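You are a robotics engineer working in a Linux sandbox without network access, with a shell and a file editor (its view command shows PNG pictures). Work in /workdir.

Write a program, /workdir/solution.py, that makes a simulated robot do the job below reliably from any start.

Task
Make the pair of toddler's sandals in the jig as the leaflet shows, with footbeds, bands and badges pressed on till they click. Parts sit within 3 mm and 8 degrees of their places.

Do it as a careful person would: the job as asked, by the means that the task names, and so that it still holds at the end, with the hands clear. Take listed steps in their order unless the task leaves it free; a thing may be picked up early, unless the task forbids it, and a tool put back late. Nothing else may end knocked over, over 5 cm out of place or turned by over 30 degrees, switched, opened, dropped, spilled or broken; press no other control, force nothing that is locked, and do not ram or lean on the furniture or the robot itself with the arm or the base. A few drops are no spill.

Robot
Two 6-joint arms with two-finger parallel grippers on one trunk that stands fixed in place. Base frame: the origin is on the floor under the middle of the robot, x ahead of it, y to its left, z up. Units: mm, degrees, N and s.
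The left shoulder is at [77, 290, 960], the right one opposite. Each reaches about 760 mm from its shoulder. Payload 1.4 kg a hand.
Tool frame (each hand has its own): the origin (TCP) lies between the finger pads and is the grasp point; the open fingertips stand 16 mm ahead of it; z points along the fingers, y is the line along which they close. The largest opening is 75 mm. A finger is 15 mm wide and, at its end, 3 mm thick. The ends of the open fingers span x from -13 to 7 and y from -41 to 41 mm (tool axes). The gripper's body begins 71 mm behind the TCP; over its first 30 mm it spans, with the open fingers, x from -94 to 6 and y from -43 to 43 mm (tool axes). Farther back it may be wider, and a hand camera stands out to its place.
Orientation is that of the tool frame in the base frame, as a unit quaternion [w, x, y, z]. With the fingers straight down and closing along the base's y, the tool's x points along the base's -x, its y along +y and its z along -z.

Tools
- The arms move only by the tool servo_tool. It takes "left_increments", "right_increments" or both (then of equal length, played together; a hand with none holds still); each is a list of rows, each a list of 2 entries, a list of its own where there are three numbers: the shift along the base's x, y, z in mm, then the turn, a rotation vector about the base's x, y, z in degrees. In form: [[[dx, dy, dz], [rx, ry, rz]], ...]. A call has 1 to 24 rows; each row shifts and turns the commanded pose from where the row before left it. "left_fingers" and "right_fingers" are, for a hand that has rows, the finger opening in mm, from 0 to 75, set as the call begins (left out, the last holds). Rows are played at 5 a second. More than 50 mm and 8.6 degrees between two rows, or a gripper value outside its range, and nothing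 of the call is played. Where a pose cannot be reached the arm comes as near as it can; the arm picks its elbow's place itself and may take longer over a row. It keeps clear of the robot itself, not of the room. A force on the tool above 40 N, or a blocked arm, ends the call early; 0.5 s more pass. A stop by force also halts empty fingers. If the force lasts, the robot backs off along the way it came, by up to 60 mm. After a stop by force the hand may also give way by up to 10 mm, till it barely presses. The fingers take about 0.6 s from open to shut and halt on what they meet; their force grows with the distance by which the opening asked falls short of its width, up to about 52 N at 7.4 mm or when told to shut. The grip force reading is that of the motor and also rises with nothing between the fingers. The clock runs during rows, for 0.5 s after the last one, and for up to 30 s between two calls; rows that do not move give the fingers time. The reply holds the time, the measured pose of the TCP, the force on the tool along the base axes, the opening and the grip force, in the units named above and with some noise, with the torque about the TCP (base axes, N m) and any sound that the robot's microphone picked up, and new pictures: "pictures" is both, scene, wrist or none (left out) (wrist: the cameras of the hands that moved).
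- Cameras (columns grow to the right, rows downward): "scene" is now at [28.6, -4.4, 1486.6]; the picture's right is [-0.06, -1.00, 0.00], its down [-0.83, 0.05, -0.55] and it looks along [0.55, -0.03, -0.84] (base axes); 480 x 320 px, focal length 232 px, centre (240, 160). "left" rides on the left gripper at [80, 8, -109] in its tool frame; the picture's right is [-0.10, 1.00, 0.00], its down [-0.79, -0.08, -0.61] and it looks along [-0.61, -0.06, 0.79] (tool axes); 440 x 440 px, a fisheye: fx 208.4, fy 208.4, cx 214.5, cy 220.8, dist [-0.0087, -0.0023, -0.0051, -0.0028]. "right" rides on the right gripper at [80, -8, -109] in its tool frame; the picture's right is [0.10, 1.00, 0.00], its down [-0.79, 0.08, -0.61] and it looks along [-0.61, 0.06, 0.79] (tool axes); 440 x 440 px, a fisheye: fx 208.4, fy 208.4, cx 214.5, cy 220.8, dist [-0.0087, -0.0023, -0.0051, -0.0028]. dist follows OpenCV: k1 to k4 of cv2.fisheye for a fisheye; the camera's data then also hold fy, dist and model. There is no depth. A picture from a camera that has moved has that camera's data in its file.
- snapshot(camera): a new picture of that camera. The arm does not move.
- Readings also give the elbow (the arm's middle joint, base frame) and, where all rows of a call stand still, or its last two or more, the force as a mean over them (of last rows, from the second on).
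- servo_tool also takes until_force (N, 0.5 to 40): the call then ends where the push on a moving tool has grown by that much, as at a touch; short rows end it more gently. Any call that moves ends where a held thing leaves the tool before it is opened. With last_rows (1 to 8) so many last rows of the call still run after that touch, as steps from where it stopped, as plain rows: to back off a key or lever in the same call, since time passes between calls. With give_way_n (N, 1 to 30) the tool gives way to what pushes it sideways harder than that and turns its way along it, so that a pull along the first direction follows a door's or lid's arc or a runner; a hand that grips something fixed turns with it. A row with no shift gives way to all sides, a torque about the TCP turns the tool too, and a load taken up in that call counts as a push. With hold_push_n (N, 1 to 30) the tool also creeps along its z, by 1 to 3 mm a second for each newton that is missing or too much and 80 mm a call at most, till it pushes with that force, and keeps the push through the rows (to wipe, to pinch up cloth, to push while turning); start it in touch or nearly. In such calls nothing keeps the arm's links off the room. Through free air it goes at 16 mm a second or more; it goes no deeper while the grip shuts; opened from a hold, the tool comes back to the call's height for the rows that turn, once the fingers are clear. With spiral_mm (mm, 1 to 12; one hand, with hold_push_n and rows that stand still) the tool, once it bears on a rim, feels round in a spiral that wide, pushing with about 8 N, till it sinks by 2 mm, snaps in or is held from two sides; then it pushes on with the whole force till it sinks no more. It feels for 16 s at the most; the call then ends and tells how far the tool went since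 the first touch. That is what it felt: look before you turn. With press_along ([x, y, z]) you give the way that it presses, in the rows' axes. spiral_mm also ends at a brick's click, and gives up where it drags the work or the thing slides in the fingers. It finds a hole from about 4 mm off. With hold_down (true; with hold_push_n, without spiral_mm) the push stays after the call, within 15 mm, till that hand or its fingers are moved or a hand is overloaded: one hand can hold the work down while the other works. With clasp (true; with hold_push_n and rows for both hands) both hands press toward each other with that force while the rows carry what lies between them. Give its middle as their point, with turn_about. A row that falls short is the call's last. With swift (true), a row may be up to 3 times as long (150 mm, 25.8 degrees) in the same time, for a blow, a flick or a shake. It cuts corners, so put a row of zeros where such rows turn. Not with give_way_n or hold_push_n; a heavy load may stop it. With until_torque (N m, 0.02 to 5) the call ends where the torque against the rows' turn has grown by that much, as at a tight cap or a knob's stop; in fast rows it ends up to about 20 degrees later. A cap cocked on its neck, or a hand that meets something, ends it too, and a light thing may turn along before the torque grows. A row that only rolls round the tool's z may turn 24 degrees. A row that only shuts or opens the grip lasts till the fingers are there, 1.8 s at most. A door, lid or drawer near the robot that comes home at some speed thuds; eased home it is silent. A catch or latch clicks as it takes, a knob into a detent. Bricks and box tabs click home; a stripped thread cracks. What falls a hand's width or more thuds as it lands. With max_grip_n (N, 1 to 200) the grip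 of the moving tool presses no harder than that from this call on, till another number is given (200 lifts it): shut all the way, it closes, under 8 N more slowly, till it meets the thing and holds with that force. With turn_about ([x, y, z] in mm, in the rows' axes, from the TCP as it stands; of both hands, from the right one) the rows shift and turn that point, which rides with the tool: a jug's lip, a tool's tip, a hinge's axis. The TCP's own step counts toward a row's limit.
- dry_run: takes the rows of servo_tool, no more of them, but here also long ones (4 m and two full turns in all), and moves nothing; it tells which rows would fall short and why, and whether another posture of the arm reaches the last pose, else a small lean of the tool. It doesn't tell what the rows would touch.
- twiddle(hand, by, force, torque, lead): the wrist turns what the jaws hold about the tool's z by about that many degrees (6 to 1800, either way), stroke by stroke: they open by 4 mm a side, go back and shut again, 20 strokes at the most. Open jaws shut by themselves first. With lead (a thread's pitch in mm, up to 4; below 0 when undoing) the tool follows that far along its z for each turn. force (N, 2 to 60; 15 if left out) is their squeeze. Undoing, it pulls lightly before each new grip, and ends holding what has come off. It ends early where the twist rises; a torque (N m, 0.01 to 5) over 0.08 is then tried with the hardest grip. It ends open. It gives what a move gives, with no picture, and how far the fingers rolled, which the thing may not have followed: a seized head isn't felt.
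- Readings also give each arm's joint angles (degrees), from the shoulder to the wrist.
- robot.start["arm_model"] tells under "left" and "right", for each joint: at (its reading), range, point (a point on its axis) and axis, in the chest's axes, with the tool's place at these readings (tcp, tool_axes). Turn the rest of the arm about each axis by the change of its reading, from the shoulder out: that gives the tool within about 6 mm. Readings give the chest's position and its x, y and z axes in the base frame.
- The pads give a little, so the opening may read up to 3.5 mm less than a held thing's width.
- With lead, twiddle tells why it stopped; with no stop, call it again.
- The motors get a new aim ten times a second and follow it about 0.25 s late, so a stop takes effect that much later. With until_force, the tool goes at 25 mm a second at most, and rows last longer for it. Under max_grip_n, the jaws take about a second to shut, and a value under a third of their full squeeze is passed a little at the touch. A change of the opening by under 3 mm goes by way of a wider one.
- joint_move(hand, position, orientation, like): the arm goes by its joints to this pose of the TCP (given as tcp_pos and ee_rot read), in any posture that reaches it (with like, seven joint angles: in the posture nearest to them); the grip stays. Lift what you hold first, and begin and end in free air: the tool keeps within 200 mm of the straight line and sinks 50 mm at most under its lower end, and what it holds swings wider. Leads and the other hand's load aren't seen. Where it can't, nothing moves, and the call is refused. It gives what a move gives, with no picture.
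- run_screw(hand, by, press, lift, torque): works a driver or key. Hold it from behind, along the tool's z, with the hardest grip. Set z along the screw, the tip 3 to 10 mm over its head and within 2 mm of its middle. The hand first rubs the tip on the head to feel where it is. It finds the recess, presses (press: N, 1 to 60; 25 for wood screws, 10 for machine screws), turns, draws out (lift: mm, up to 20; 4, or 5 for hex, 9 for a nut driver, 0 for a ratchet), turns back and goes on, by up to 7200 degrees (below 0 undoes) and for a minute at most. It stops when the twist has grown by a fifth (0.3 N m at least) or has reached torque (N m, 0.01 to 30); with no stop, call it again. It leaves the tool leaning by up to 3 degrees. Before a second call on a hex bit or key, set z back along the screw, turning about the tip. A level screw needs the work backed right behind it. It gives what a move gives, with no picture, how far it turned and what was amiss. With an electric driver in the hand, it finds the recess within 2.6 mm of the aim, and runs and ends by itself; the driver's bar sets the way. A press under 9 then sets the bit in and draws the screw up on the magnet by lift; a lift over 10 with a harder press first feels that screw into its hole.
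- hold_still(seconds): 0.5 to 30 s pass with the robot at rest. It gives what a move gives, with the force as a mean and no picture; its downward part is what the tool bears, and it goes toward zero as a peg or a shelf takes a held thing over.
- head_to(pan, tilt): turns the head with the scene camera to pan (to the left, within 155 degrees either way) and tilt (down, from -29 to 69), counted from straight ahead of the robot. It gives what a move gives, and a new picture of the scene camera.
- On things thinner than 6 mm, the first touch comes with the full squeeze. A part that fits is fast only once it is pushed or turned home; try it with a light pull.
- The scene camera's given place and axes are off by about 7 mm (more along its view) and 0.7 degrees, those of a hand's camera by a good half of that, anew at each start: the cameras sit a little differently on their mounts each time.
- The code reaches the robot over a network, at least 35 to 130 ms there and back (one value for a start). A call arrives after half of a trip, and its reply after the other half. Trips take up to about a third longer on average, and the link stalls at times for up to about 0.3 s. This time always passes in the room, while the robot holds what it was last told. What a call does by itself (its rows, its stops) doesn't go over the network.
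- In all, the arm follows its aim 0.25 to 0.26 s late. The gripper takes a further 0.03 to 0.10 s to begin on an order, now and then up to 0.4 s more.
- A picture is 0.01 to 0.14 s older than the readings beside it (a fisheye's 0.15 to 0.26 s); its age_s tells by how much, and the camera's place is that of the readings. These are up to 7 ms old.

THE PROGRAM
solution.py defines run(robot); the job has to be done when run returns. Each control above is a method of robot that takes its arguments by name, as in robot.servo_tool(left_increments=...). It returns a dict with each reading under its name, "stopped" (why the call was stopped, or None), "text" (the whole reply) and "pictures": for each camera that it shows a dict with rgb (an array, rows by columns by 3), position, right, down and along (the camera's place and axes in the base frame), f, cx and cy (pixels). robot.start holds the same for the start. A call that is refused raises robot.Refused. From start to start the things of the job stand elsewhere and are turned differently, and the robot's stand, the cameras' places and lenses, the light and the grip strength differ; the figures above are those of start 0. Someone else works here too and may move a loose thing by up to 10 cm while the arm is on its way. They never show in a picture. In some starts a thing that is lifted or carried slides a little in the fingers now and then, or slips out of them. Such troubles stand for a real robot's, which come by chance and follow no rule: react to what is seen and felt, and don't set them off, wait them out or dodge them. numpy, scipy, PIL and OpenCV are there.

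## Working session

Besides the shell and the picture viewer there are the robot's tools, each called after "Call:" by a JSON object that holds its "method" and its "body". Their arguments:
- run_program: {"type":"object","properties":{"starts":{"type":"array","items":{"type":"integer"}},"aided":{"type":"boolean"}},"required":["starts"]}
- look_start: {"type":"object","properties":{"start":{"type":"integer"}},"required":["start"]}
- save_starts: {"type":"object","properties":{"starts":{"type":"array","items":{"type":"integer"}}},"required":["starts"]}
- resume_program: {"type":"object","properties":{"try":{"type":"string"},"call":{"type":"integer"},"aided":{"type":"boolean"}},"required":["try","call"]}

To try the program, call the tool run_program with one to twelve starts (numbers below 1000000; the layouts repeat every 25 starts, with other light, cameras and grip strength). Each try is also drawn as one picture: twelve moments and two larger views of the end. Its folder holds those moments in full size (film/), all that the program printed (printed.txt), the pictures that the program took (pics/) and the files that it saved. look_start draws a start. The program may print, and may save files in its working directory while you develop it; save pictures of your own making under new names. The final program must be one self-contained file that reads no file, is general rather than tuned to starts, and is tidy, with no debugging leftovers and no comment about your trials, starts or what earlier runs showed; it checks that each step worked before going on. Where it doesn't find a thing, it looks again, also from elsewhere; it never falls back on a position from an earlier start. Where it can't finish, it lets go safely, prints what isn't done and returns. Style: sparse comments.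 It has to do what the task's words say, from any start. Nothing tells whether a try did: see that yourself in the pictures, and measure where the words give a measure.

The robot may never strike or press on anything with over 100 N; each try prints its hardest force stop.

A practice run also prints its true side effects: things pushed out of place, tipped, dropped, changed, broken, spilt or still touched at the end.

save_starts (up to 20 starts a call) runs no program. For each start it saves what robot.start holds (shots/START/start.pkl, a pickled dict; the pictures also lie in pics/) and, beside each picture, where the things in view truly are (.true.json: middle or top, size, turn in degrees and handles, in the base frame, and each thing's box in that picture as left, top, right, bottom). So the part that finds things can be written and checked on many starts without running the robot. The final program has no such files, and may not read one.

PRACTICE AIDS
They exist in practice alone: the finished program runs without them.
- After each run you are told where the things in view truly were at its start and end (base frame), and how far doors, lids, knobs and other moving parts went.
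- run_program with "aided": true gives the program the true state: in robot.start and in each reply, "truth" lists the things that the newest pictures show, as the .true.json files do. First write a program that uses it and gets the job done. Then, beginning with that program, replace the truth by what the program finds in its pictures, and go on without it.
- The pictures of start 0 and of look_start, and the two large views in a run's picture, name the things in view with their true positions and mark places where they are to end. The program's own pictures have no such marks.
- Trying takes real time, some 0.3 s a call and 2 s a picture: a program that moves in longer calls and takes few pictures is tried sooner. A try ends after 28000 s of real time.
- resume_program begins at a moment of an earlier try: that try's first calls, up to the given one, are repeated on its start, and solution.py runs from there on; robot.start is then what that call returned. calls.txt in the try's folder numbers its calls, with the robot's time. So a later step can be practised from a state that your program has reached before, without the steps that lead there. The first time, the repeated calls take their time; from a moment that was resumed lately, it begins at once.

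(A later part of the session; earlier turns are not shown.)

```bash
cd /workdir && ls && wc -l src/*.py && cat src/a_geom.py src/b_models.py
```

```text
__pycache__
ba.pkl
ba.py
build.py
close.pkl
col.py
core.py
dbg.py
dev.py
ed.py
exp.py
fing.py
jig1.pkl
jig1.py
kin.py
med_left.npy
med_right.npy
mont.py
pics
resume.txt
rob.py
runs
shots
show.py
sol_dev.py
solution.py
src
start0
t1.py
t10.py
t11.py
t12.py
t13.py
t14.py
t15.py
t16.py
t17.py
t2.py
t3.py
t4.py
t5.py
t6.py
t7.py
t8.py
t9.py
tab.py
v
vis.py
  146 src/a_geom.py
  203 src/b_models.py
  298 src/c_vision.py
  214 src/d_arm.py
   56 src/e_parts.py
  204 src/f_bench.py
  174 src/g_work.py
 1295 total
"""Assemble a pair of toddler's sandals in the jig.

The world frame is fixed to the jig. One Kalman filter holds the errors of both
arms and the poses of all parts; it is fed with model edges found in the hand
cameras' pictures. Lengths are in mm, angles in degrees, poses are 4x4 matrices.
"""
import copy
import functools
import itertools

import cv2
import numpy as np
from scipy import ndimage
from scipy.spatial import ConvexHull
from scipy.spatial.transform import Rotation

TABLE = 740.0
EYE = np.eye(4)
UP = np.array([0.0, 0.0, 1.0])


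class Trouble(Exception):
    """A step did not work; the caller may try again."""


# ---------------------------------------------------------------- geometry

def pose(shift=(0, 0, 0), turn=(0, 0, 0)):
    T = np.eye(4)
    T[:3, :3] = cv2.Rodrigues(np.radians(np.array(turn, float)))[0]
    T[:3, 3] = shift
    return T


def at(x, y, z, yaw=0.0):
    return pose((x, y, z), (0, 0, yaw))


def from_axes(x, y, z, origin=(0, 0, 0)):
    u, _, v = np.linalg.svd(np.array([x, y, z], float).T)
    T = pose(origin)
    T[:3, :3] = u @ v
    return T


def inv(T):
    M = np.eye(4)
    M[:3, :3] = T[:3, :3].T
    M[:3, 3] = -T[:3, 3] @ T[:3, :3]
    return M


def put(T, points):
    return np.asarray(points) @ T[:3, :3].T + T[:3, 3]


def nudge(T, step):
    """Shift by step[:3] and turn about the own origin by step[3:], in the parent's axes."""
    M = pose(turn=step[3:]) @ T
    M[:3, 3] = T[:3, 3] + step[:3]
    return M


def lifted(T, height):
    return at(0, 0, height) @ T


def gap(A, B):
    """The nudge that takes A to B."""
    turn = Rotation.from_matrix(B[:3, :3] @ A[:3, :3].T).as_rotvec()
    return np.r_[B[:3, 3] - A[:3, 3], np.degrees(turn)]


def size(v):
    return np.sqrt(np.sum(np.square(v), axis=-1))


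def unit(v):
    return v / (size(v)[..., None] + 1e-12)


def dot(a, b):
    return np.sum(a * b, axis=-1)


def ramp(x, low, high):
    return np.clip((x - low) / (high - low), 0, 1)


def wrap(angle, period=360):
    return (angle + period / 2) % period - period / 2


def heading(T):
    return np.degrees(np.arctan2(T[1, 0], T[0, 0]))


def hand_pose(point, yaw, lean, roll=0.0):
    """Fingers down, camera behind; lean tips the fingers forward about their closing axis."""
    return at(*point, yaw) @ pose(turn=(0, -lean, 0)) @ pose(turn=(roll, 0, 0)) @ pose(turn=(0, 180, 0))


# ---------------------------------------------------------------- kinematics

JOINT_RANGE = np.array([[-148, 173], [-88, 118], [2, 175], [-88, 88], [2, 178], [-118, 118]])
LINK_MASS = np.array([1.4, 1.0, 0.45, 0.4, 0.8])
FLIP = pose(turn=(0, 180, 0))


def chain(q, side):
    """Frames of the six joints and of the tool; side is 1 (left) or -1 (right)."""
    links = (((60, 300 * side, 960), (0, 0, -side * q[0])), ((20, 0, 0), (0, q[1], 0)),
             ((0, 0, 264), (0, q[2] - 90, 0)), ((245, 0, 60), (0, q[3] - 90, 0)),
             ((0, 0, -74), (side * (q[4] - 90), 0, 0)), ((0, 0, 0), (0, 0, side * q[5])),
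             ((-44, 0, -166.3), (0, 180, 0)))
    return list(itertools.accumulate((pose(*link) for link in links), np.matmul))


def joints_for(T, side):
    """Joint angles for a tool pose, and the distance from shoulder to wrist (516 at most)."""
    w = put(T, (-44, 0, -166.3)) - (60, 300 * side, 960)
    azimuth = np.arctan2(w[1], w[0])
    M = at(0, 0, 0, -np.degrees(azimuth)) @ T @ FLIP
    tilt, pitch = np.arcsin(np.clip(-M[1, 2], -1, 1)), np.arctan2(M[0, 2], M[2, 2])
    out, up = np.hypot(w[0], w[1]) - 20 + 74 * np.sin(pitch), w[2] + 74 * np.cos(pitch)
    span, fore = np.hypot(out, up), np.hypot(245, 60)
    bend = np.arccos(np.clip((span ** 2 - 264 ** 2 - fore ** 2) / (2 * 264 * fore), -1, 1))
    q2 = np.arctan2(out, up) - np.arctan2(fore * np.sin(bend), 264 + fore * np.cos(bend))
    q3 = bend + np.arctan2(60, 245)
    q = [-side * azimuth, q2, q3, pitch - q2 - q3 + np.pi, side * tilt + np.pi / 2,
         side * np.arctan2(M[1, 0], M[1, 1])]
    return np.degrees(q), span


def joint_axes(frames, side):
    return np.array([sign * T[:3, k] for T, k, sign in zip(frames, (2, 1, 1, 1, 0, 2), (-side, 1, 1, 1, side, side))])


def weight_torques(q, side):
    frames = chain(q, side)
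    p, axes = np.array([T[:3, 3] for T in frames]), joint_axes(frames, side)
    centres = np.vstack([(p[1:4] + p[2:5]) / 2, p[4], put(frames[6], (-40, 0, -100))])
    return np.array([0.0] + [-0.00981 * LINK_MASS[j - 1:] @ np.cross(axes[j], centres[j - 1:] - p[j])[:, 2]
                             for j in range(1, 6)])


# ---------------------------------------------------------------- shapes

CONTOUR, CREASE, MARK = range(3)


def circle(x, y, radius, count=28):
    a = np.arange(count) * 2 * np.pi / count
    return np.c_[x + radius * np.cos(a), y + radius * np.sin(a)]


def box(x, y, length, width):
    return np.array([[-1, -1], [1, -1], [1, 1], [-1, 1]]) * (length / 2, width / 2) + (x, y)


def mirrored(outline, side):
    return outline if side > 0 else (outline * (1, -1))[::-1]


def outward(outline):
    along = unit(np.roll(outline, -1, axis=0) - outline)
    return np.c_[along[:, 1], -along[:, 0]]


def widened(outline, by):
    after = outward(outline)
    before = np.roll(after, 1, axis=0)
    return outline + by * (before + after) / (1 + dot(before, after))[:, None]


def spread(a, b, step):
    count = max(1, round(size(b - a) / step))
    return a + (b - a) * (np.arange(count)[:, None] + 0.5) / count


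def edge_samples(a, b, face, other_face, role, step):
    """Rows of point, direction, the normals of the two faces that meet there, role and length."""
    points = spread(a, b, step)
    rest = np.r_[unit(b - a), face, other_face, role, size(b - a) / len(points)]
    return np.c_[points, np.tile(rest, (len(points), 1))]


def ring_samples(outline, z, face, role, step):
    corners = np.c_[outline, np.full(len(outline), z)]
    return [edge_samples(a, b, face, np.r_[n, 0], role, step)
            for a, b, n in zip(corners, np.roll(corners, -1, axis=0), outward(outline))]


class Prism:
    """Counter-clockwise outlines (holes clockwise) drawn out from low to high along a frame's z."""
    GRID = 4

    def __init__(self, outlines, low, high, frame=EYE):
        self.outlines, self.frame = [np.array(o, float) for o in outlines], frame
        flat = np.vstack(self.outlines)
        self.low, self.high = np.r_[flat.min(axis=0), low], np.r_[flat.max(axis=0), high]
        self.corners = put(frame, [(*p, z) for p in flat for z in (low, high)])
        self.grid = np.zeros(np.int32((self.high - self.low)[1::-1] * self.GRID + 2), np.uint8)
        cv2.fillPoly(self.grid, [np.int32((o - self.low[:2]) * self.GRID * 16) for o in self.outlines], 1, shift=4)

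    def samples(self, step, top_only=False):
        rows = []
        for outline in self.outlines:
            rows += ring_samples(outline, self.high[2], UP, CREASE if top_only else CONTOUR, step)
            if not top_only:
                rows += ring_samples(outline, self.low[2], -UP, CONTOUR, step)
                normals = np.c_[outward(outline), np.zeros(len(outline))]
                rows += [edge_samples(np.r_[p, self.low[2]], np.r_[p, self.high[2]], a, b, CONTOUR, step)
                         for p, a, b in zip(outline, np.roll(normals, 1, axis=0), normals)]
        rows = np.vstack(rows)
        rows[:, :12] = (rows[:, :12].reshape(-1, 4, 3) @ self.frame[:3, :3].T).reshape(-1, 12)
        rows[:, :3] += self.frame[:3, 3]
        return rows

    def blocks(self, T, eye, rays, limit):
        """Which of the stretches eye + rays * (0..limit) pass through the prism of a thing at T."""
        M = inv(T @ self.frame)
        start, rays = put(M, eye), rays @ M[:3, :3].T + 1e-9
        a, b = (self.low - start) / rays, (self.high - start) / rays
        enter = np.maximum(np.minimum(a, b).max(axis=1), 0)
        leave = np.minimum(np.maximum(a, b).min(axis=1), limit)
        hit = enter < leave
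        t = np.linspace(enter[hit], leave[hit], 20)[..., None]
        cell = np.int32((start[:2] + t * rays[hit, :2] - self.low[:2]) * self.GRID + 0.5)
        hit[hit] = self.grid[cell[..., 1], cell[..., 0]].any(axis=0)
        return hit


class Shape:
    """A solid made of prisms. Its origin is at its bottom, and its x points to the toes once assembled."""

    def __init__(self, colour, prisms, period=360, step=1.5, marks=(), top_only=False, floor=0.0):
        self.colour, self.prisms, self.period, self.floor = colour, prisms, period, floor
        self.corners = np.vstack([p.corners for p in prisms])
        low, high = self.corners.min(axis=0), self.corners.max(axis=0)
        self.middle, self.height = (low + high) / 2, high[2]
        self.radius = size(self.corners - self.middle).max()
        self.small = self.radius < 30
        self.planes = np.unique(ConvexHull(self.corners).equations.round(3), axis=0)
        rows = [p.samples(step, top_only) for p in prisms]
        for mark in marks:
            rows += ring_samples(mark[::-1], self.height, UP, MARK, 1.5)
        self.samples = np.vstack(rows)

    def blocks(self, T, eye, rays, limit=np.inf):
        return np.any([p.blocks(T, eye, rays, limit) for p in self.prisms], axis=0)

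    def distance(self, T, points):
        """Roughly how far the nearest of the points is from the hull."""
        return (put(inv(T), points) @ self.planes[:, :3].T + self.planes[:, 3]).max(axis=1).min()

    def twins(self):
        """The turns that leave the shape as it is."""
        return [at(0, 0, 0, yaw) for yaw in range(0, 360, self.period or 15)]


PLATE_HEIGHT, RIM_HEIGHT, SOLE_HEIGHT, BED_HEIGHT, TAB = 12.0, 5.7, 17.0, 14.0, 10.0
SEAT_X, SEAT_Y = 7.3, 62.1
MODULE_X, SQUEAKER_X, CUSHION_X, LOW_X, HIGH_X = 29.8, -16.1, -62.0, 27.9, -16.1
FOOT = cv2.convexHull(np.float32(np.vstack(
    [circle(-65, 0, 28.05, 48), circle(27.9, 0.2, 38.8, 60), circle(54.6, -10.85, 25.15, 44)])))[:, 0].astype(float)
RIM = np.array([(-93.9, 0), (-91.3, -11.8), (-84.5, -21.3), (-74.8, -27.2), (-9, -39.95), (40.6, -39.85),
                (63.9, -35.1), (73.3, -29.2), (78.8, -21), (80.8, -11.5), (79.2, -1.3), (66.4, 18.2), (57.4, 27.6),
                (46.4, 35.4), (40.2, 37.9), (28.4, 40.1), (-8.6, 40.1), (-74.8, 27.1), (-84.5, 21.2), (-91.3, 11.7)])
POCKETS = [box(MODULE_X, 0, 23.5, 31.4), circle(SQUEAKER_X, 0, 8.65), circle(CUSHION_X, 0, 13.7)]
SLOTS = [box(x, side * y, 21, 4.8) for x, y in ((LOW_X, 30.95), (HIGH_X, 26.5)) for side in (1, -1)]
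ACROSS = from_axes((0, 1, 0), (0, 0, 1), (1, 0, 0))
LENGTHWISE = from_axes((0, 0, 1), (1, 0, 0), (0, 1, 0))


def rounded(outline, height, bevel):
    return [Prism([outline], bevel, height - bevel), Prism([widened(outline, -bevel)], 0, height)]


def foot_shape(colour, height, marks, side):
    return Shape(colour, [Prism([mirrored(FOOT, side)], 0, height)], step=3, marks=marks, top_only=True)


def band_shape(colour, span, height, rise, marks=()):
    def arch(half, top):
        a = np.linspace(0, 1, 12) ** 1.6 * np.pi / 2
        a = np.r_[a / 2, np.pi / 2 - a[-2::-1] / 2][::2]
        quarter = np.c_[half * np.abs(np.cos(a)) ** 0.615, height - rise + (rise - height + top) * np.sin(a) ** 0.615]
        return np.vstack([(half, TAB), quarter, (quarter * (-1, 1))[-2::-1], (-half, TAB)])
    profile = np.vstack([arch(span / 2, height), arch(span / 2 - 6, height - 5.3)[::-1]])
    tabs = [Prism([box(0, side * (span / 2 - 3.5), 20, 4)], 0, TAB) for side in (1, -1)]
    return Shape(colour, [Prism([profile], -14, 14, ACROSS)] + tabs, period=180, marks=marks)


def badge_shape(colour, lobes, notch):
    a = np.arange(6 * lobes) * np.pi / 3 / lobes
    reach = notch + (11 - notch) * np.abs(np.cos(a * lobes / 2)) ** (lobes < 6 and 1.5 or 0.8)
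    outline = np.c_[np.sin(a), -np.cos(a)] * reach[:, None]
    layers = [Prism([outline * scale], low, high) for scale, low, high in ((0.85, 6, 8.5), (1, 8.5, 12.5), (0.8, 12.5, 15))]
    return Shape(colour, layers + [Prism([circle(0, 0, 3.5, 12)], 0, 6)], step=1, floor=11)


def rim_shape(side):
    return Shape('rim', [Prism([mirrored(widened(RIM, 6.25), side), mirrored(RIM, side)[::-1]], 0, RIM_HEIGHT)], step=3)


def gripper_shape(width):
    back = np.array([(0, 17), (2.5, 16), (7, -2), (9.5, -20), (19, -38), (27, -48), (27, -60), (0, -60)])[::-1]
    blade = [(17, -6.5), (0, -20.5), (-27, -45), (-60, -80), (-60, 7), (17, 7)][::-1]
    prisms = [Prism([box(-40, 0, 108, 130)], -200, -48)]
    for side in (1, -1):
        prisms.append(Prism([mirrored((back + (width / 2, 0))[:, ::-1], side)[::-1, ::-1]], 2, 7.5, ACROSS))
        prisms.append(Prism([blade], side * (width / 2 + 1.5) - 1, side * (width / 2 + 1.5) + 1, LENGTHWISE))
    return prisms


def lattice(*spans):
    return np.array(list(itertools.product(*(np.linspace(*span) for span in spans))))


@functools.cache
def hand_points(width):
    """Points on the fingers, the gripper's body, the wrist and the camera, in the tool's frame."""
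    rows = ((16.5, -9, 3), (8, -14, 5), (-2, -23, 7), (-14, -34, 9), (-26, -46, 13), (-38, -60, 19), (-50, -85, 27))
    finger = np.array([(x, width / 2 + y, z) for z, far, thick in rows for x, y in
                       [(x, 0) for x in np.linspace(far, 7, 5)] + [(7, thick), (0, thick), (far, 3)]])
    return np.vstack([finger, finger * (1, -1, 1), lattice((-94, 6, 6), (-45, 45, 5), (-100, -65, 2)),
                      lattice((-80, -8, 3), (-38, 38, 3), (-200, -130, 3)), lattice((66, 96, 3), (-24, 24, 4), (-124, -96, 3))])


PLATE = Shape('wood', [Prism([box(0, 0, 216.7, 239.9)], 0.6, PLATE_HEIGHT - 0.6)], period=180, step=4)
HOLDER = Shape('grey', [Prism([box(0, 0, 31, 102)], 0, 16.5)])
LEAFLET = Shape('white', [Prism([[(0, -97), (265, 38), (265, 45), (0, 97)]], -210, 210, LENGTHWISE)], step=50)
MODULE = Shape('green', [Prism([box(0, 0, 21.6, 29.6)], 0.3, 15.7)], period=180, step=1)
SQUEAKER = Shape('yellow', rounded(circle(0, 0, 7.75), 16, 1.2), period=0, step=1)
CUSHION = Shape('red', rounded(circle(0, 0, 12.7, 36), 16, 1.6), period=0, step=1)

PINCH = np.array([-2.5, 0, 11.5])
TIP = 16.5
TIP_CORNERS = np.array([(-6, 0, 16.5), (4.5, 0, 16.5), (6.8, 0, 15.4)])
# The outline of a finger as its camera sees it, from the pad's far edge round the tip to its back.
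FINGER = np.array([(-43.9, 1.98, -27), (-19.7, 0.37, 0), (-5.85, 0.41, 16.43), (4.38, 0.4, 16.27),
                   (6.55, 2.33, 15.31), (4.4, 6.74, -2), (7.34, 9.17, -20), (5.78, 18.71, -38)])
MOUNT = {1: from_axes((-0.0974, 0.9952, 0.0002), (-0.7871, -0.0769, -0.6121), (-0.6091, -0.0598, 0.7908),
                      (80.11, 7.82, -108.79)),
         -1: from_axes((0.097, 0.9953, 0.0001), (-0.7871, 0.0768, -0.612), (-0.6092, 0.0593, 0.7908),
                       (80.07, -7.85, -110.04))}
```

```bash
cd /workdir && cat src/c_vision.py
```

```text
# ---------------------------------------------------------------- pictures

# hue, its half width, least and greatest saturation
COLOURS = {'teal': (150, 13, 0.13, 1), 'green': (106, 22, 0.1, 1), 'blue': (197, 12.5, 0.1, 1),
           'purple': (238, 24, 0.09, 1), 'red': (-36, 16, 0.14, 1), 'orange': (-8, 10, 0.25, 1),
           'yellow': (23, 11, 0.15, 1), 'wood': (3, 14, 0.06, 0.42), 'table': (178, 22, 0.03, 0.22)}


def sample(image, pixels):
    grid = np.float32(pixels).reshape(-1, pixels.shape[-2], 2)
    values = cv2.remap(image, grid[..., 0], grid[..., 1], cv2.INTER_LINEAR)
    return values.reshape(pixels.shape[:-1] + image.shape[2:])


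class View:
    """A picture with its lens, its colours balanced on a known grey."""

    def __init__(self, picture, grey):
        self.focal = np.array([picture['f'], picture.get('fy', picture['f'])])
        self.centre = np.array([picture['cx'], picture['cy']])
        self.dist = picture.get('dist')
        self.T = from_axes(picture['right'], picture['down'], picture['along'], picture['position'])
        self.image = cv2.GaussianBlur(np.float32(picture['rgb'] * grey.mean() / grey), (0, 0), 0.6)
        r, g, b = cv2.GaussianBlur(self.image, (0, 0), 0.6).transpose(2, 0, 1)
        warm, green = (r - b) / (r + g + b + 15), (2 * g - r - b) / (r + g + b + 15) / 1.73
        self.hue, self.saturation = np.degrees(np.arctan2(green, warm)), np.hypot(warm, green)
        self.light = self.image[..., 1]
        self.maps = {}
        table = self.light[self.like('table') > 0.9]
        self.level = np.percentile(table, 65) if len(table) > 2000 else 105.0

    def like(self, colour):
        """How much each pixel looks like a colour, from 0 to 1."""
        if colour not in self.maps:
            if colour == 'white':
                like = ramp(self.image.min(axis=2) / self.level, 1.0, 1.35) * ramp(self.saturation, 0.1, 0.06)
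            elif colour == 'rim':
                like = ramp(self.image[..., 0] / self.level, 1.5, 1.0) * ramp(self.saturation, 0.16, 0.09)
            elif colour == 'dark':
                like = ramp(self.image.max(axis=2) / self.level, 1.15, 0.85) * ramp(self.saturation, 0.11, 0.05)
            else:
                hue, width, low, high = COLOURS[colour]
                like = (ramp(np.abs(wrap(self.hue - hue)), width + 3, width - 3) * ramp(self.light, 8, 20)
                        * ramp(self.saturation, 0.75 * low, 1.25 * low) * ramp(self.saturation, 1.1 * high, 0.9 * high))
            self.maps[colour] = np.float32(like)
        return self.maps[colour]

    def stretch(self, angle):
        return 1 + angle ** 2 * np.polyval(self.dist[::-1], np.minimum(angle, 1.4) ** 2)

    def project(self, points):
        X = put(inv(self.T), points)
        off = size(X[..., :2]) + 1e-9
        angle = np.arctan2(off, X[..., 2])
        return X[..., :2] * (angle * self.stretch(angle) / off)[..., None] * self.focal + self.centre

    def rays(self, pixels):
        m = (np.asarray(pixels, float) - self.centre) / self.focal
        if self.dist is None:
            return unit(np.concatenate([m, np.ones_like(m[..., :1])], axis=-1)) @ self.T[:3, :3].T
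        angle = size(m)
        for _ in range(5):
            angle = size(m) / self.stretch(angle)
        X = np.concatenate([unit(m) * np.sin(angle)[..., None], np.cos(angle)[..., None]], axis=-1)
        return X @ self.T[:3, :3].T

    def on_level(self, pixels, z):
        rays = self.rays(pixels)
        return self.T[:3, 3] + rays * ((z - self.T[2, 3]) / np.minimum(rays[..., 2], -1e-3))[..., None]

    def shows(self, pixels, margin=8):
        inside = np.all((pixels > margin) & (pixels < np.array(self.light.shape[::-1]) - 1 - margin), axis=-1)
        return inside if self.dist is None else inside & (size(pixels - self.centre) < 226 - margin)

    def blobs(self, colour, fill):
        mask = cv2.morphologyEx(np.uint8(self.like(colour) > 0.5), cv2.MORPH_CLOSE, np.ones((3, 3)))
        count, labels, stats, _ = cv2.connectedComponentsWithStats(mask)
        for k in range(1, count):
            if stats[k, cv2.CC_STAT_AREA] >= 12:
                blob = labels == k
                yield ndimage.binary_fill_holes(blob) if fill else blob

    def normals(self, points, directions, outward_hint):
        pixels = self.project(points)
        along = unit(self.project(points + 0.05 * directions) - pixels)
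        normals = np.c_[-along[:, 1], along[:, 0]]
        return pixels, normals * np.sign(dot(normals, self.project(points + 0.05 * outward_hint) - pixels))[:, None]

    def seek_edges(self, pixels, normals, reach, colour, by_shade):
        """Along each normal, the nearest clear step from the colour to another (or from light to dark)."""
        t = np.arange(-reach - 3, reach + 3.01, 0.5)
        line = pixels[:, None] + normals[:, None] * t[:, None]
        side = np.c_[-normals[:, 1], normals[:, 0]][:, None]
        rgb = sum(sample(self.image, line + k * side) for k in (-1, 0, 1)) / 3
        like = sum(sample(self.like(colour), line + k * side) for k in (-1, 0, 1)) / 3
        step = size(rgb[:, 8:-4] - rgb[:, 4:-8])
        inner, outer = rgb[:, 2:-10, 1], rgb[:, 10:-2, 1]
        shade = ramp((inner - outer) / (inner + 5), 0, 0.16) * like[:, 1:-11]
        fits = np.where(by_shade[:, None], shade, like[:, 1:-11] - like[:, 11:-1])
        if colour == 'wood':
            fits *= sample(self.like('table'), line)[:, 12:]
        peak = np.zeros(step.shape, bool)
        peak[:, 1:-1] = (step[:, 1:-1] >= step[:, :-2]) & (step[:, 1:-1] > step[:, 2:])
        score = np.where(peak & (fits > 0.3), fits * np.sqrt(step) * np.exp(-0.5 * (t[6:-6] / reach) ** 2), 0)
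        rows, best = np.arange(len(pixels)), np.clip(score.argmax(axis=1), 1, step.shape[1] - 2)
        a, b, c = (step[rows, best + k] for k in (-1, 0, 1))
        return t[6:-6][best] + 0.25 * (a - c) / np.minimum(a - 2 * b + c, -1e-6), score[rows, best] > 0


def hidden(eye, rays, limit, solids):
    mask = np.zeros(len(rays), bool)
    for solid, T in solids:
        mask |= solid.blocks(T, eye, rays, limit)
    return mask


def visible_edges(view, shape, T, solids):
    """Edge samples of a shape at T that the view shows clear of the other solids."""
    eye, rows = put(inv(T), view.T[:3, 3]), shape.samples
    rays = rows[:, :3] - eye
    top, wall = dot(rows[:, 6:9], rays) < 0, dot(rows[:, 9:12], rays) < 0
    wall_pixels = -dot(rows[:, 9:12], rays) * shape.height * view.focal[0] / dot(rays, rays)
    inner = top & ((rows[:, 12] == MARK) | ((rows[:, 12] == CREASE) & (wall_pixels > 4)))
    keep = inner | ((top != wall) & (rows[:, 12] != MARK))
    rows, rays, inner = rows[keep], rays[keep], inner[keep]
    out = unit(np.cross(rows[:, 3:6], rays))
    out *= np.sign(dot(out, rows[:, 9:12] + rows[:, 6:9] * ~inner[:, None]))[:, None]
    R, eye = T[:3, :3].T, view.T[:3, 3]
    points, rays, out, directions = put(T, rows[:, :3]), rays @ R, out @ R, rows[:, 3:6] @ R
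    pixel = size(rays) / view.focal[0]
    aside = out * pixel[:, None]
    keep = view.shows(view.project(points)) & (size(rays) < np.where((rows[:, 12] == MARK) | (shape.colour == 'rim'), 230, 520))
    keep &= inner | ~(shape.blocks(T, eye, rays + 1.2 * aside) | shape.blocks(T, eye, rays + 3 * aside))
    for k in (-3, 3):
        keep[keep] = ~hidden(eye, (rays + k * aside)[keep], 0.97, solids)
    length = rows[:, 13] * size(np.cross(directions, unit(rays))) / pixel
    weight = np.minimum(length / 2.5, 1) * np.where(rows[:, 12] == MARK, 0.3, 1)
    return rows[keep, :3], rows[keep, 3:6], out[keep] @ R.T, inner[keep], weight[keep]


def finger_edges(width):
    rows = []
    for a, b in zip(FINGER, FINGER[1:]):
        for side in (1, -1):
            ends = (np.array([a, b]) + (0, width / 2, 0)) * (1, side, 1)
            middle = np.array([0, side * (width / 2 + 5), -22])
            rows += [np.r_[p, unit(ends[1] - ends[0]), unit(p - middle)] for p in spread(*ends, 2.5)]
    rows = np.array(rows)
    return rows[:, :3], rows[:, 3:6], rows[:, 6:], np.zeros(len(rows), bool), np.ones(len(rows))


def climb(score, start, moves, steps):
    """Pattern search for the highest score."""
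    best, p = score(start), start
    for step in steps:
        for move in np.vstack([np.diag(moves), -np.diag(moves)]) * step:
            trial = score(p + move)
            if trial > best:
                best, p = trial, p + move
    return best, p


def overlap(a, b):
    return (a & b).sum() / max((a | b).sum(), 1)


def match_blob(view, blob, shape, attitude, floor, solids):
    """Best overlap of a colour blob with a shape that rests on a level, and the pose that gives it."""
    x, y, w, h = cv2.boundingRect(np.uint8(blob))
    pad, stride = max(w, h) // 2 + 4, max(1, max(w, h) // 26)
    grid = np.mgrid[x - pad:x + w + pad:stride, y - pad:y + h + pad:stride].reshape(2, -1).T
    grid, eye = grid[view.shows(grid, 2)], view.T[:3, 3]
    grid = grid[~hidden(eye, view.rays(grid), np.inf, solids)]
    rays, seen = view.rays(grid), blob[grid[:, 1], grid[:, 0]]
    if seen.sum() < 8:
        return 0.0, EYE
    base = pose(-put(attitude, shape.middle)) @ attitude
    level = floor - put(base, shape.corners)[:, 2].min()
    period = shape.period if attitude is EYE else 360

    def placed(p):
        return at(p[0], p[1], level, p[2]) @ base

    def centre(mask):
        return view.on_level(grid[mask].mean(axis=0), level)[:2]

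    def score(p):
        return overlap(shape.blocks(placed(p), eye, rays), seen)

    guesses = [np.r_[centre(seen), yaw] for yaw in range(0, max(period, 1), 15)]
    for p in guesses * 2:
        mask = shape.blocks(placed(p), eye, rays)
        if mask.any():
            p[:2] += centre(seen) - centre(mask)
    moves = (shape.radius / 80 + 0.2, shape.radius / 80 + 0.2, bool(period))
    best, p = max((climb(score, p, moves, (4, 4, 4, 2, 2, 1, 1)) for p in sorted(guesses, key=score)[-2:]),
                  key=lambda item: item[0])
    return best, placed(p)


# ---------------------------------------------------------------- estimation

class Belief:
    """Mean and covariance of all unknowns."""

    def __init__(self):
        self.x, self.P = np.zeros(0), np.zeros((0, 0))

    def add(self, sigma, mean=0.0):
        cells = np.arange(len(sigma)) + len(self.x)
        self.x, self.P = np.pad(self.x, (0, len(sigma))), np.pad(self.P, (0, len(sigma)))
        self.reset(cells, sigma, mean)
        return cells

    def reset(self, cells, sigma, mean=0.0):
        self.fade(cells, 0.0, sigma)
        self.x[cells] = mean

    def fade(self, cells, keep, sigma):
        """Let the cells drift towards fresh noise of that size."""
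        self.x[cells] *= keep
        self.P[cells] *= keep
        self.P[:, cells] *= keep
        self.loosen(cells, np.multiply(sigma, np.sqrt(1 - keep ** 2)))

    def save(self):
        return self.x.copy(), self.P.copy()

    def restore(self, saved):
        self.x, self.P = saved[0].copy(), saved[1].copy()

    def loosen(self, cells, sigma):
        self.P[cells, cells] += np.square(sigma)

    def measure(self, function, sigma):
        """Take in that the function of the unknowns is zero."""
        value = function(self.x)
        slope = np.array([function(self.x + 1e-4 * e) - value for e in np.eye(len(self.x))]) / 1e-4
        gain = self.P @ slope / (slope @ self.P @ slope + sigma ** 2)
        self.x, self.P = self.x - gain * value, self.P - np.outer(gain, slope @ self.P)

    def twists(self, function, cells):
        """Derivative of a pose by the cells, as twists (turn, shift) about the world's origin."""
        back, J = inv(function(self.x)), np.zeros((6, len(self.x)))
        for cell in cells:
            x = self.x.copy()
            x[cell] += 1e-4
            D = function(x) @ back
            J[:, cell] = np.r_[D[2, 1], D[0, 2], D[1, 0], D[:3, 3]] / 1e-4
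        return J


class Part:
    """A thing with a pose in the world or, while held, in a hand."""

    def __init__(self, belief, name, shape, T=None):
        self.belief, self.name, self.shape, self.base = belief, name, shape, T
        self.cells = belief.add(np.zeros(6))
        self.holder = None
        self.done = False

    def locate(self, T, sigma, holder=None):
        self.base, self.holder = T, holder
        self.belief.reset(self.cells, sigma)

    def local(self, x=None):
        pivot = PINCH if self.holder else self.base[:3, 3]
        return nudge(pose(pivot), (self.belief.x if x is None else x)[self.cells]) @ pose(-pivot) @ self.base

    def pose(self, x=None):
        return self.holder.tool(x) @ self.local(x) if self.holder else self.local(x)

    def centre(self):
        return put(self.pose(), self.shape.middle)

    def twists(self):
        return self.belief.twists(self.pose, np.r_[self.cells, self.holder.cells] if self.holder else self.cells)


def edge_terms(view, colour, blur, T, edges, reach):
    """Information about a thing's twist from its edges, and the share of them found in place."""
    points, directions, out, by_shade, weight = edges
    if len(points) < 4:
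        return np.zeros((6, 6)), np.zeros(6), None
    points = put(T, points)
    pixels, normals = view.normals(points, directions @ T[:3, :3].T, out @ T[:3, :3].T)
    offset, found = view.seek_edges(pixels, normals, reach, colour, by_shade)
    slope = np.stack([dot(view.project(points + 0.01 * e) - pixels, normals) / 0.01 for e in np.eye(3)], axis=1)
    # The last two unknowns take up how much blur widens outlines and shaded edges.
    A = np.c_[np.cross(points, slope), slope, ~by_shade, by_shade]
    trust = weight * found / (1 + (offset / max(0.6, reach / 4)) ** 2) / (0.3 + 0.08 * reach) ** 2
    trust /= (1 + (size(points - view.T[:3, 3]) / 260) ** 4) * (6 if colour == 'rim' else 1)
    H, b = A.T @ (A * trust[:, None]), A.T @ (trust * offset)
    share = H[:6, 6:] @ np.linalg.inv(H[6:, 6:] + np.diag([1 / blur ** 2, 10.0]))
    agree = weight @ (found & (np.abs(offset) < 1.3)) / weight.sum() if weight.sum() > 5 else None
    return H[:6, :6] - share @ H[6:, :6], b[:6] - share @ b[6:], agree
```

```bash
cd /workdir && cat src/d_arm.py src/e_parts.py
```

```text
# ---------------------------------------------------------------- arms

STILL = np.zeros(6)
PLAY = 0.165
BODY_PATCH = np.s_[375:425, 190:250]
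DETOURS = sorted(itertools.product(range(-200, 81, 10), range(-40, 41, 5)), key=lambda d: np.hypot(d[0], 2.5 * d[1]))
LOCAL_ERROR = (0.9, 0.9, 0.9, 0.2, 0.2, 0.2)


class Arm:
    """One arm: its readings, the model of where its tool truly is, and its moves."""

    def __init__(self, robot, belief, name):
        self.robot, self.belief, self.name = robot, belief, name
        self.side = 1 if name == 'left' else -1
        self.pivot = EYE
        self.rest = hand_pose((270, 290, 1020), 0, 8) if self.side > 0 else hand_pose((230, -510, 1020), -45, 8)
        self.stand = belief.add((15, 15, 15, 1.2, 1.2, 2))
        self.zero = belief.add([2.2] * 6)
        self.sag = belief.add((0, 0.03, 0.03, 0.4, 0.4, 0), (0, 0.04, 0.04, 0.7, 0.7, 0))
        self.slack = belief.add([0.03], PLAY)
        self.local = belief.add(LOCAL_ERROR)
        self.mount = belief.add((3.1, 1.6, 3.7, 0.3, 0.3, 0.3))
        self.cells = np.r_[self.stand, self.zero, self.sag, self.slack, self.local]
        self.reading = self.held = None
        self.trail, self.clicks = 0.0, 0
        self.grey = 3 * robot.start['pictures'][name]['rgb'][BODY_PATCH].mean(axis=(0, 1))
        self.read(robot.start)

    def read(self, reply):
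        w, x, y, z = reply[self.name + '_ee_rot']
        T = pose(reply[self.name + '_tcp_pos'], np.degrees(Rotation.from_quat([x, y, z, w]).as_rotvec()))
        q = joints_for(T, self.side)[0]
        if self.reading is not None:
            moved = gap(self.reading, T)
            self.belief.fade(self.local, np.exp(-size(moved[:3]) / 300 - size(moved[3:]) / 60 - 0.01), LOCAL_ERROR)
            # The first joint has play: the link trails its motor.
            self.trail = np.clip(self.trail - (q[0] - self.q[0]) / PLAY, -1, 1)
        self.reply, self.reading, self.q = reply, T, q
        self.load = weight_torques(q, self.side)
        self.force = np.array(reply[self.name + '_force'])
        self.width = reply[self.name + '_width']

    def world(self, x):
        return nudge(self.pivot, x[self.stand]) @ inv(self.pivot)

    def tool(self, x=None):
        x = self.belief.x if x is None else x
        q = self.q + x[self.zero] + x[self.sag] * self.load
        q[:1] += x[self.slack] * self.trail
        return nudge(self.world(x) @ chain(q, self.side)[-1], x[self.local])

    def tips(self, x=None):
        """The height of the fingertips."""
        return put(self.tool(x), TIP_CORNERS)[:, 2].min()

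    def camera(self, x=None):
        x = self.belief.x if x is None else x
        return self.tool(x) @ nudge(MOUNT[self.side], x[self.mount])

    def posed(self, q):
        other = copy.copy(self)
        other.q, other.load = q, weight_torques(q, self.side)
        return other

    def joints(self, T):
        """The joint readings at which the tool truly is at T, and the span of the arm there."""
        x = self.belief.x
        q, span = joints_for(inv(self.world(x)) @ T, self.side)
        return q - x[self.zero] - x[self.sag] * weight_torques(q, self.side), span

    def follows(self, P, margin=2.0):
        """Whether a command is within the joints' ranges and clear of the robot's own platform."""
        q, span = joints_for(P, self.side)
        if span > 514 - margin or np.any((q < JOINT_RANGE[:, 0] + margin) | (q > JOINT_RANGE[:, 1] - margin)):
            return False
        x, y, z = put(P, hand_points(75)).T
        return not np.any((x < 166 + margin) & (np.abs(y) < 450) & (z < 858) | (np.hypot(x - 60, np.abs(y) - 300) < 82))

    def reaches(self, T, margin=4.0):
        return joints_for(T, self.side)[1] < 545 and self.follows(self.command(T), margin)

    def doubt(self, T):
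        """How much a picture taken at T would tell about the arm's errors."""
        J = self.belief.twists(self.posed(self.joints(T)[0]).camera, np.r_[self.stand, self.zero, self.sag, self.mount])
        J = np.vstack([J[:3] * 280, J[3:] + np.cross(J[:3].T, T[:3, 3]).T])
        return np.linalg.slogdet(np.eye(6) + J @ self.belief.P @ J.T)[1]

    def command(self, T):
        """The pose that the readings show while the tool truly is at T."""
        q = joints_for(T, self.side)[0]
        return chain(q, self.side)[-1] @ inv(self.posed(q).tool()) @ T

    def play(self, rows, width=None, **options):
        """Play rows of shifts and turns; returns why the robot stopped them, or None."""
        if width is not None:
            options[self.name + '_fingers'] = float(np.clip(width, 0, 75))
        for k in range(0, len(rows), 24):
            options[self.name + '_increments'] = [[row[:3].tolist(), row[3:].tolist()] for row in rows[k:k + 24]]
            reply = self.robot.servo_tool(**options)
            self.read(reply)
            self.clicks += 'click' in reply['text']
            if reply['stopped'] or 'out of reach' in reply['text']:
                return reply['stopped'] or 'out of reach'
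        return None

    def shift(self, step, pace=25.0, rest=2, **options):
        step = np.r_[step, np.zeros(6 - len(step))]
        count = int(max(size(step[:3]) / pace, size(step[3:]) / 7)) + 1
        return self.play([step / count] * count + [STILL] * rest, **options)

    def step_to(self, T):
        """The change of the command that brings the tool to T, play and the command's lead included."""
        now, goal = self.joints(self.tool())[0], self.joints(T)[0]
        if abs(goal[0] - now[0]) > 0.03:
            goal[0] += self.belief.x[self.slack][0] * (self.trail + np.sign(goal[0] - now[0]))
        return gap(chain(now, self.side)[-1], chain(goal, self.side)[-1])

    def move(self, T, **options):
        return self.shift(self.step_to(T), **options)

    def settle(self, T, within=0.5, tries=8, point=(0, 0, 0)):
        """Creep until a point that rides on the tool is where it would be with the tool at T."""
        for k in range(tries + 1):
            miss = put(T, point) - put(self.tool(), point)
            turn = gap(self.tool(), T)[3:]
            if k == tries or max(size(miss[:2]), abs(miss[2]) / 1.7, size(turn) / 1.2) < within:
                return size(miss[:2])
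            if self.move(T):
                raise Trouble(f'the {self.name} arm met something')

    def eased(self, P, clear):
        """A command near P, leaned or drawn in or out, that the arm can follow in the clear."""
        outward = unit(np.r_[P[:2, 3] - (60, 300 * self.side), 0])
        for shift, lean in DETOURS:
            Q = nudge(P, np.r_[outward * shift, np.cross(outward, UP) * lean])
            if self.follows(Q, 3) and clear(Q):
                return Q
        return P

    def travel(self, T, height, clear, **options):
        """Up to that height, across in joint space, and down to T."""
        goal = self.command(T)
        floor = height + goal[2, 3] - T[2, 3]
        first, last = (joints_for(P, self.side)[0] for P in (self.reading, goal))
        count = int(max(np.abs(last - first).max() / 5, size(gap(self.reading, goal)[:3]) / 30)) + 1
        way = [chain(q, self.side)[-1] for q in np.linspace(first, last, count + 1)]
        way = [self.eased(lifted(P, max(floor - P[2, 3], 0)), clear) for P in way]
        path = [self.reading, way[0], *way, way[-1], goal]
        rows = []
        for A, B in zip(path, path[1:]):
            step = gap(A, B)
            count = int(max(size(step[:3]) / 40, size(step[3:]) / 8.4)) + 1
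            rows += [step / count] * count
        stopped = self.play(rows + [STILL] * 2, **options)
        if stopped:
            raise Trouble(f'the {self.name} arm was stopped on its way: {stopped}')

    def feel_down(self, depth):
        """Sink slowly by at most that depth; returns whether the tool met something.

        The joints' friction can stop a move as well, so only a second stop at one height counts.
        """
        bottom, last = self.reading[2, 3] - depth, np.inf
        for force in (4, 6, 6, 7, 8, 9):
            if not self.shift((0, 0, bottom - self.reading[2, 3]), pace=1.2, rest=0, until_force=force):
                return False
            say('   felt', self.reading[2, 3], self.force)
            if last - self.reading[2, 3] < 1.2:
                break
            last = self.reading[2, 3]
        return True

    def snapshot(self):
        picture = self.robot.snapshot(camera=self.name)['pictures'][self.name]
        self.grey += picture['rgb'][BODY_PATCH].mean(axis=(0, 1))
        view = View(picture, self.grey)
        view.T = self.camera()
        return view

    def solids(self):
        T = self.tool()
        return [(prism, T) for prism in gripper_shape(self.width)]


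def track(arm, view, parts, others=(), reaches=(6, 4, 3, 2, 2), fingers=False):
    """Fit the parts' edges to the view and update the belief. Returns the share found for each."""
    belief = arm.belief
    prior, P = belief.x.copy(), belief.P
    camera = belief.twists(arm.camera, np.r_[arm.cells, arm.mount])
    items = [(part.shape.colour, 1.5 if part.shape.small else 0.25, part.pose, part.twists() - camera) for part in parts]
    if fingers:
        items.append(('dark', 0.2, arm.tool, belief.twists(arm.tool, arm.cells) - camera))
    gripper = gripper_shape(arm.width)
    for k, reach in enumerate(reaches):
        view.T = arm.camera()
        if k % 2 == 0:
            solids = {p: (p.shape, p.pose()) for p in (*parts, *others) if p.shape is not PLATE}
            hand = [(prism, arm.tool()) for prism in gripper]
            edges = [visible_edges(view, part.shape, part.pose(), hand + [s for p, s in solids.items() if p is not part])
                     for part in parts] + [finger_edges(arm.width)] * fingers
        H, b, shares = np.zeros_like(P), np.zeros_like(prior), []
        for (colour, blur, where, J), found in zip(items, edges):
            info, pull, share = edge_terms(view, colour, blur, where(), found, reach)
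            H += J.T @ info @ J
            b += J.T @ pull
            shares.append(share)
        after = np.linalg.solve(np.eye(len(P)) + P @ H, P)
        belief.x = prior + after @ (b + H @ (belief.x - prior))
    belief.P = (after + after.T) / 2
    view.T = arm.camera()
    return dict(zip(parts, shares))


# ---------------------------------------------------------------- the parts list

LEANS = (12, 20, 4, 28, -5, 34, 40, 45, -14)


class Piece(Part):
    """A part of the sandals: where it belongs on its support, and how it is held.

    entry is how far above its seat it first meets the support. grips holds, for each way to take
    it, the place along x, the turn of the hand and the width; tips is the height of the fingertips.
    """

    def __init__(self, belief, name, shape, support, seat, entry, grips, tips, clicks=False):
        super().__init__(belief, name, shape)
        self.support, self.seat, self.entry = support, seat, entry
        self.grips, self.tips, self.clicks = grips, tips, clicks
        self.score, self.covered = 0.0, False

    def goal(self):
        return self.support.pose() @ self.seat

    def grasps(self):
        """Poses of the tool in the piece's frame, each with the width and the lean."""
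        for lean, (x, yaw, width) in itertools.product(LEANS, self.grips):
            G = hand_pose((x, 0, 0), yaw, lean) @ pose(-PINCH)
            G[2, 3] = self.tips + TIP
            yield G, width, lean


def parts_list(belief, jig):
    """The pieces in the leaflet's order."""
    steps = [[] for _ in range(6)]
    for side, word, low, high, badge in ((1, 'left', 'orange', 'teal', ('star', 'yellow', 5, 6.5)),
                                         (-1, 'right', 'teal', 'orange', ('flower', 'purple', 6, 8.3))):
        def add(step, name, *details, **options):
            steps[step].append(Piece(belief, f'{word} {name}', *details, **options))
            steps[step][-1].side = side
            return steps[step][-1]

        waist = [(-30, 0, 64.5), (-30, 180, 64.5)]
        sole = add(0, 'sole', foot_shape('white', SOLE_HEIGHT, POCKETS, side), jig,
                   at(SEAT_X, side * SEAT_Y, PLATE_HEIGHT), RIM_HEIGHT, waist, 8.5)
        add(1, 'light module', MODULE, sole, at(MODULE_X, 0, 9), 8, [(0, 0, 30), (0, 90, 22)], 8.0)
        add(1, 'squeaker', SQUEAKER, sole, at(SQUEAKER_X, 0, 9), 8, [(0, 0, 16)], 8.0)
        add(1, 'heel cushion', CUSHION, sole, at(CUSHION_X, 0, 9), 8, [(0, 0, 26)], 8.0)
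        bed = add(2, 'footbed', foot_shape('blue', BED_HEIGHT, SLOTS, side), sole, at(0, 0, SOLE_HEIGHT), 8,
                  waist, 3.0, clicks=True)
        add(3, 'low band', band_shape(low, 69, 45, 29.4), bed, at(LOW_X, 0, BED_HEIGHT - TAB), TAB,
            [(0, 0, 69)], TAB + 5, clicks=True)
        band = add(4, 'high band', band_shape(high, 60, 57, 37.7, [circle(0, 0, 4, 16)]), bed, at(HIGH_X, 0, BED_HEIGHT - TAB), TAB,
                   [(0, 0, 60)], TAB + 12, clicks=True)
        add(5, f'{badge[0]} badge', badge_shape(*badge[1:]), band, at(0, 0, 57 - 5.5), 5.5,
            [(0, 0, 21), (0, 180, 21)], 7.5, clicks=True)
    return [piece for step in steps for piece in step]
```

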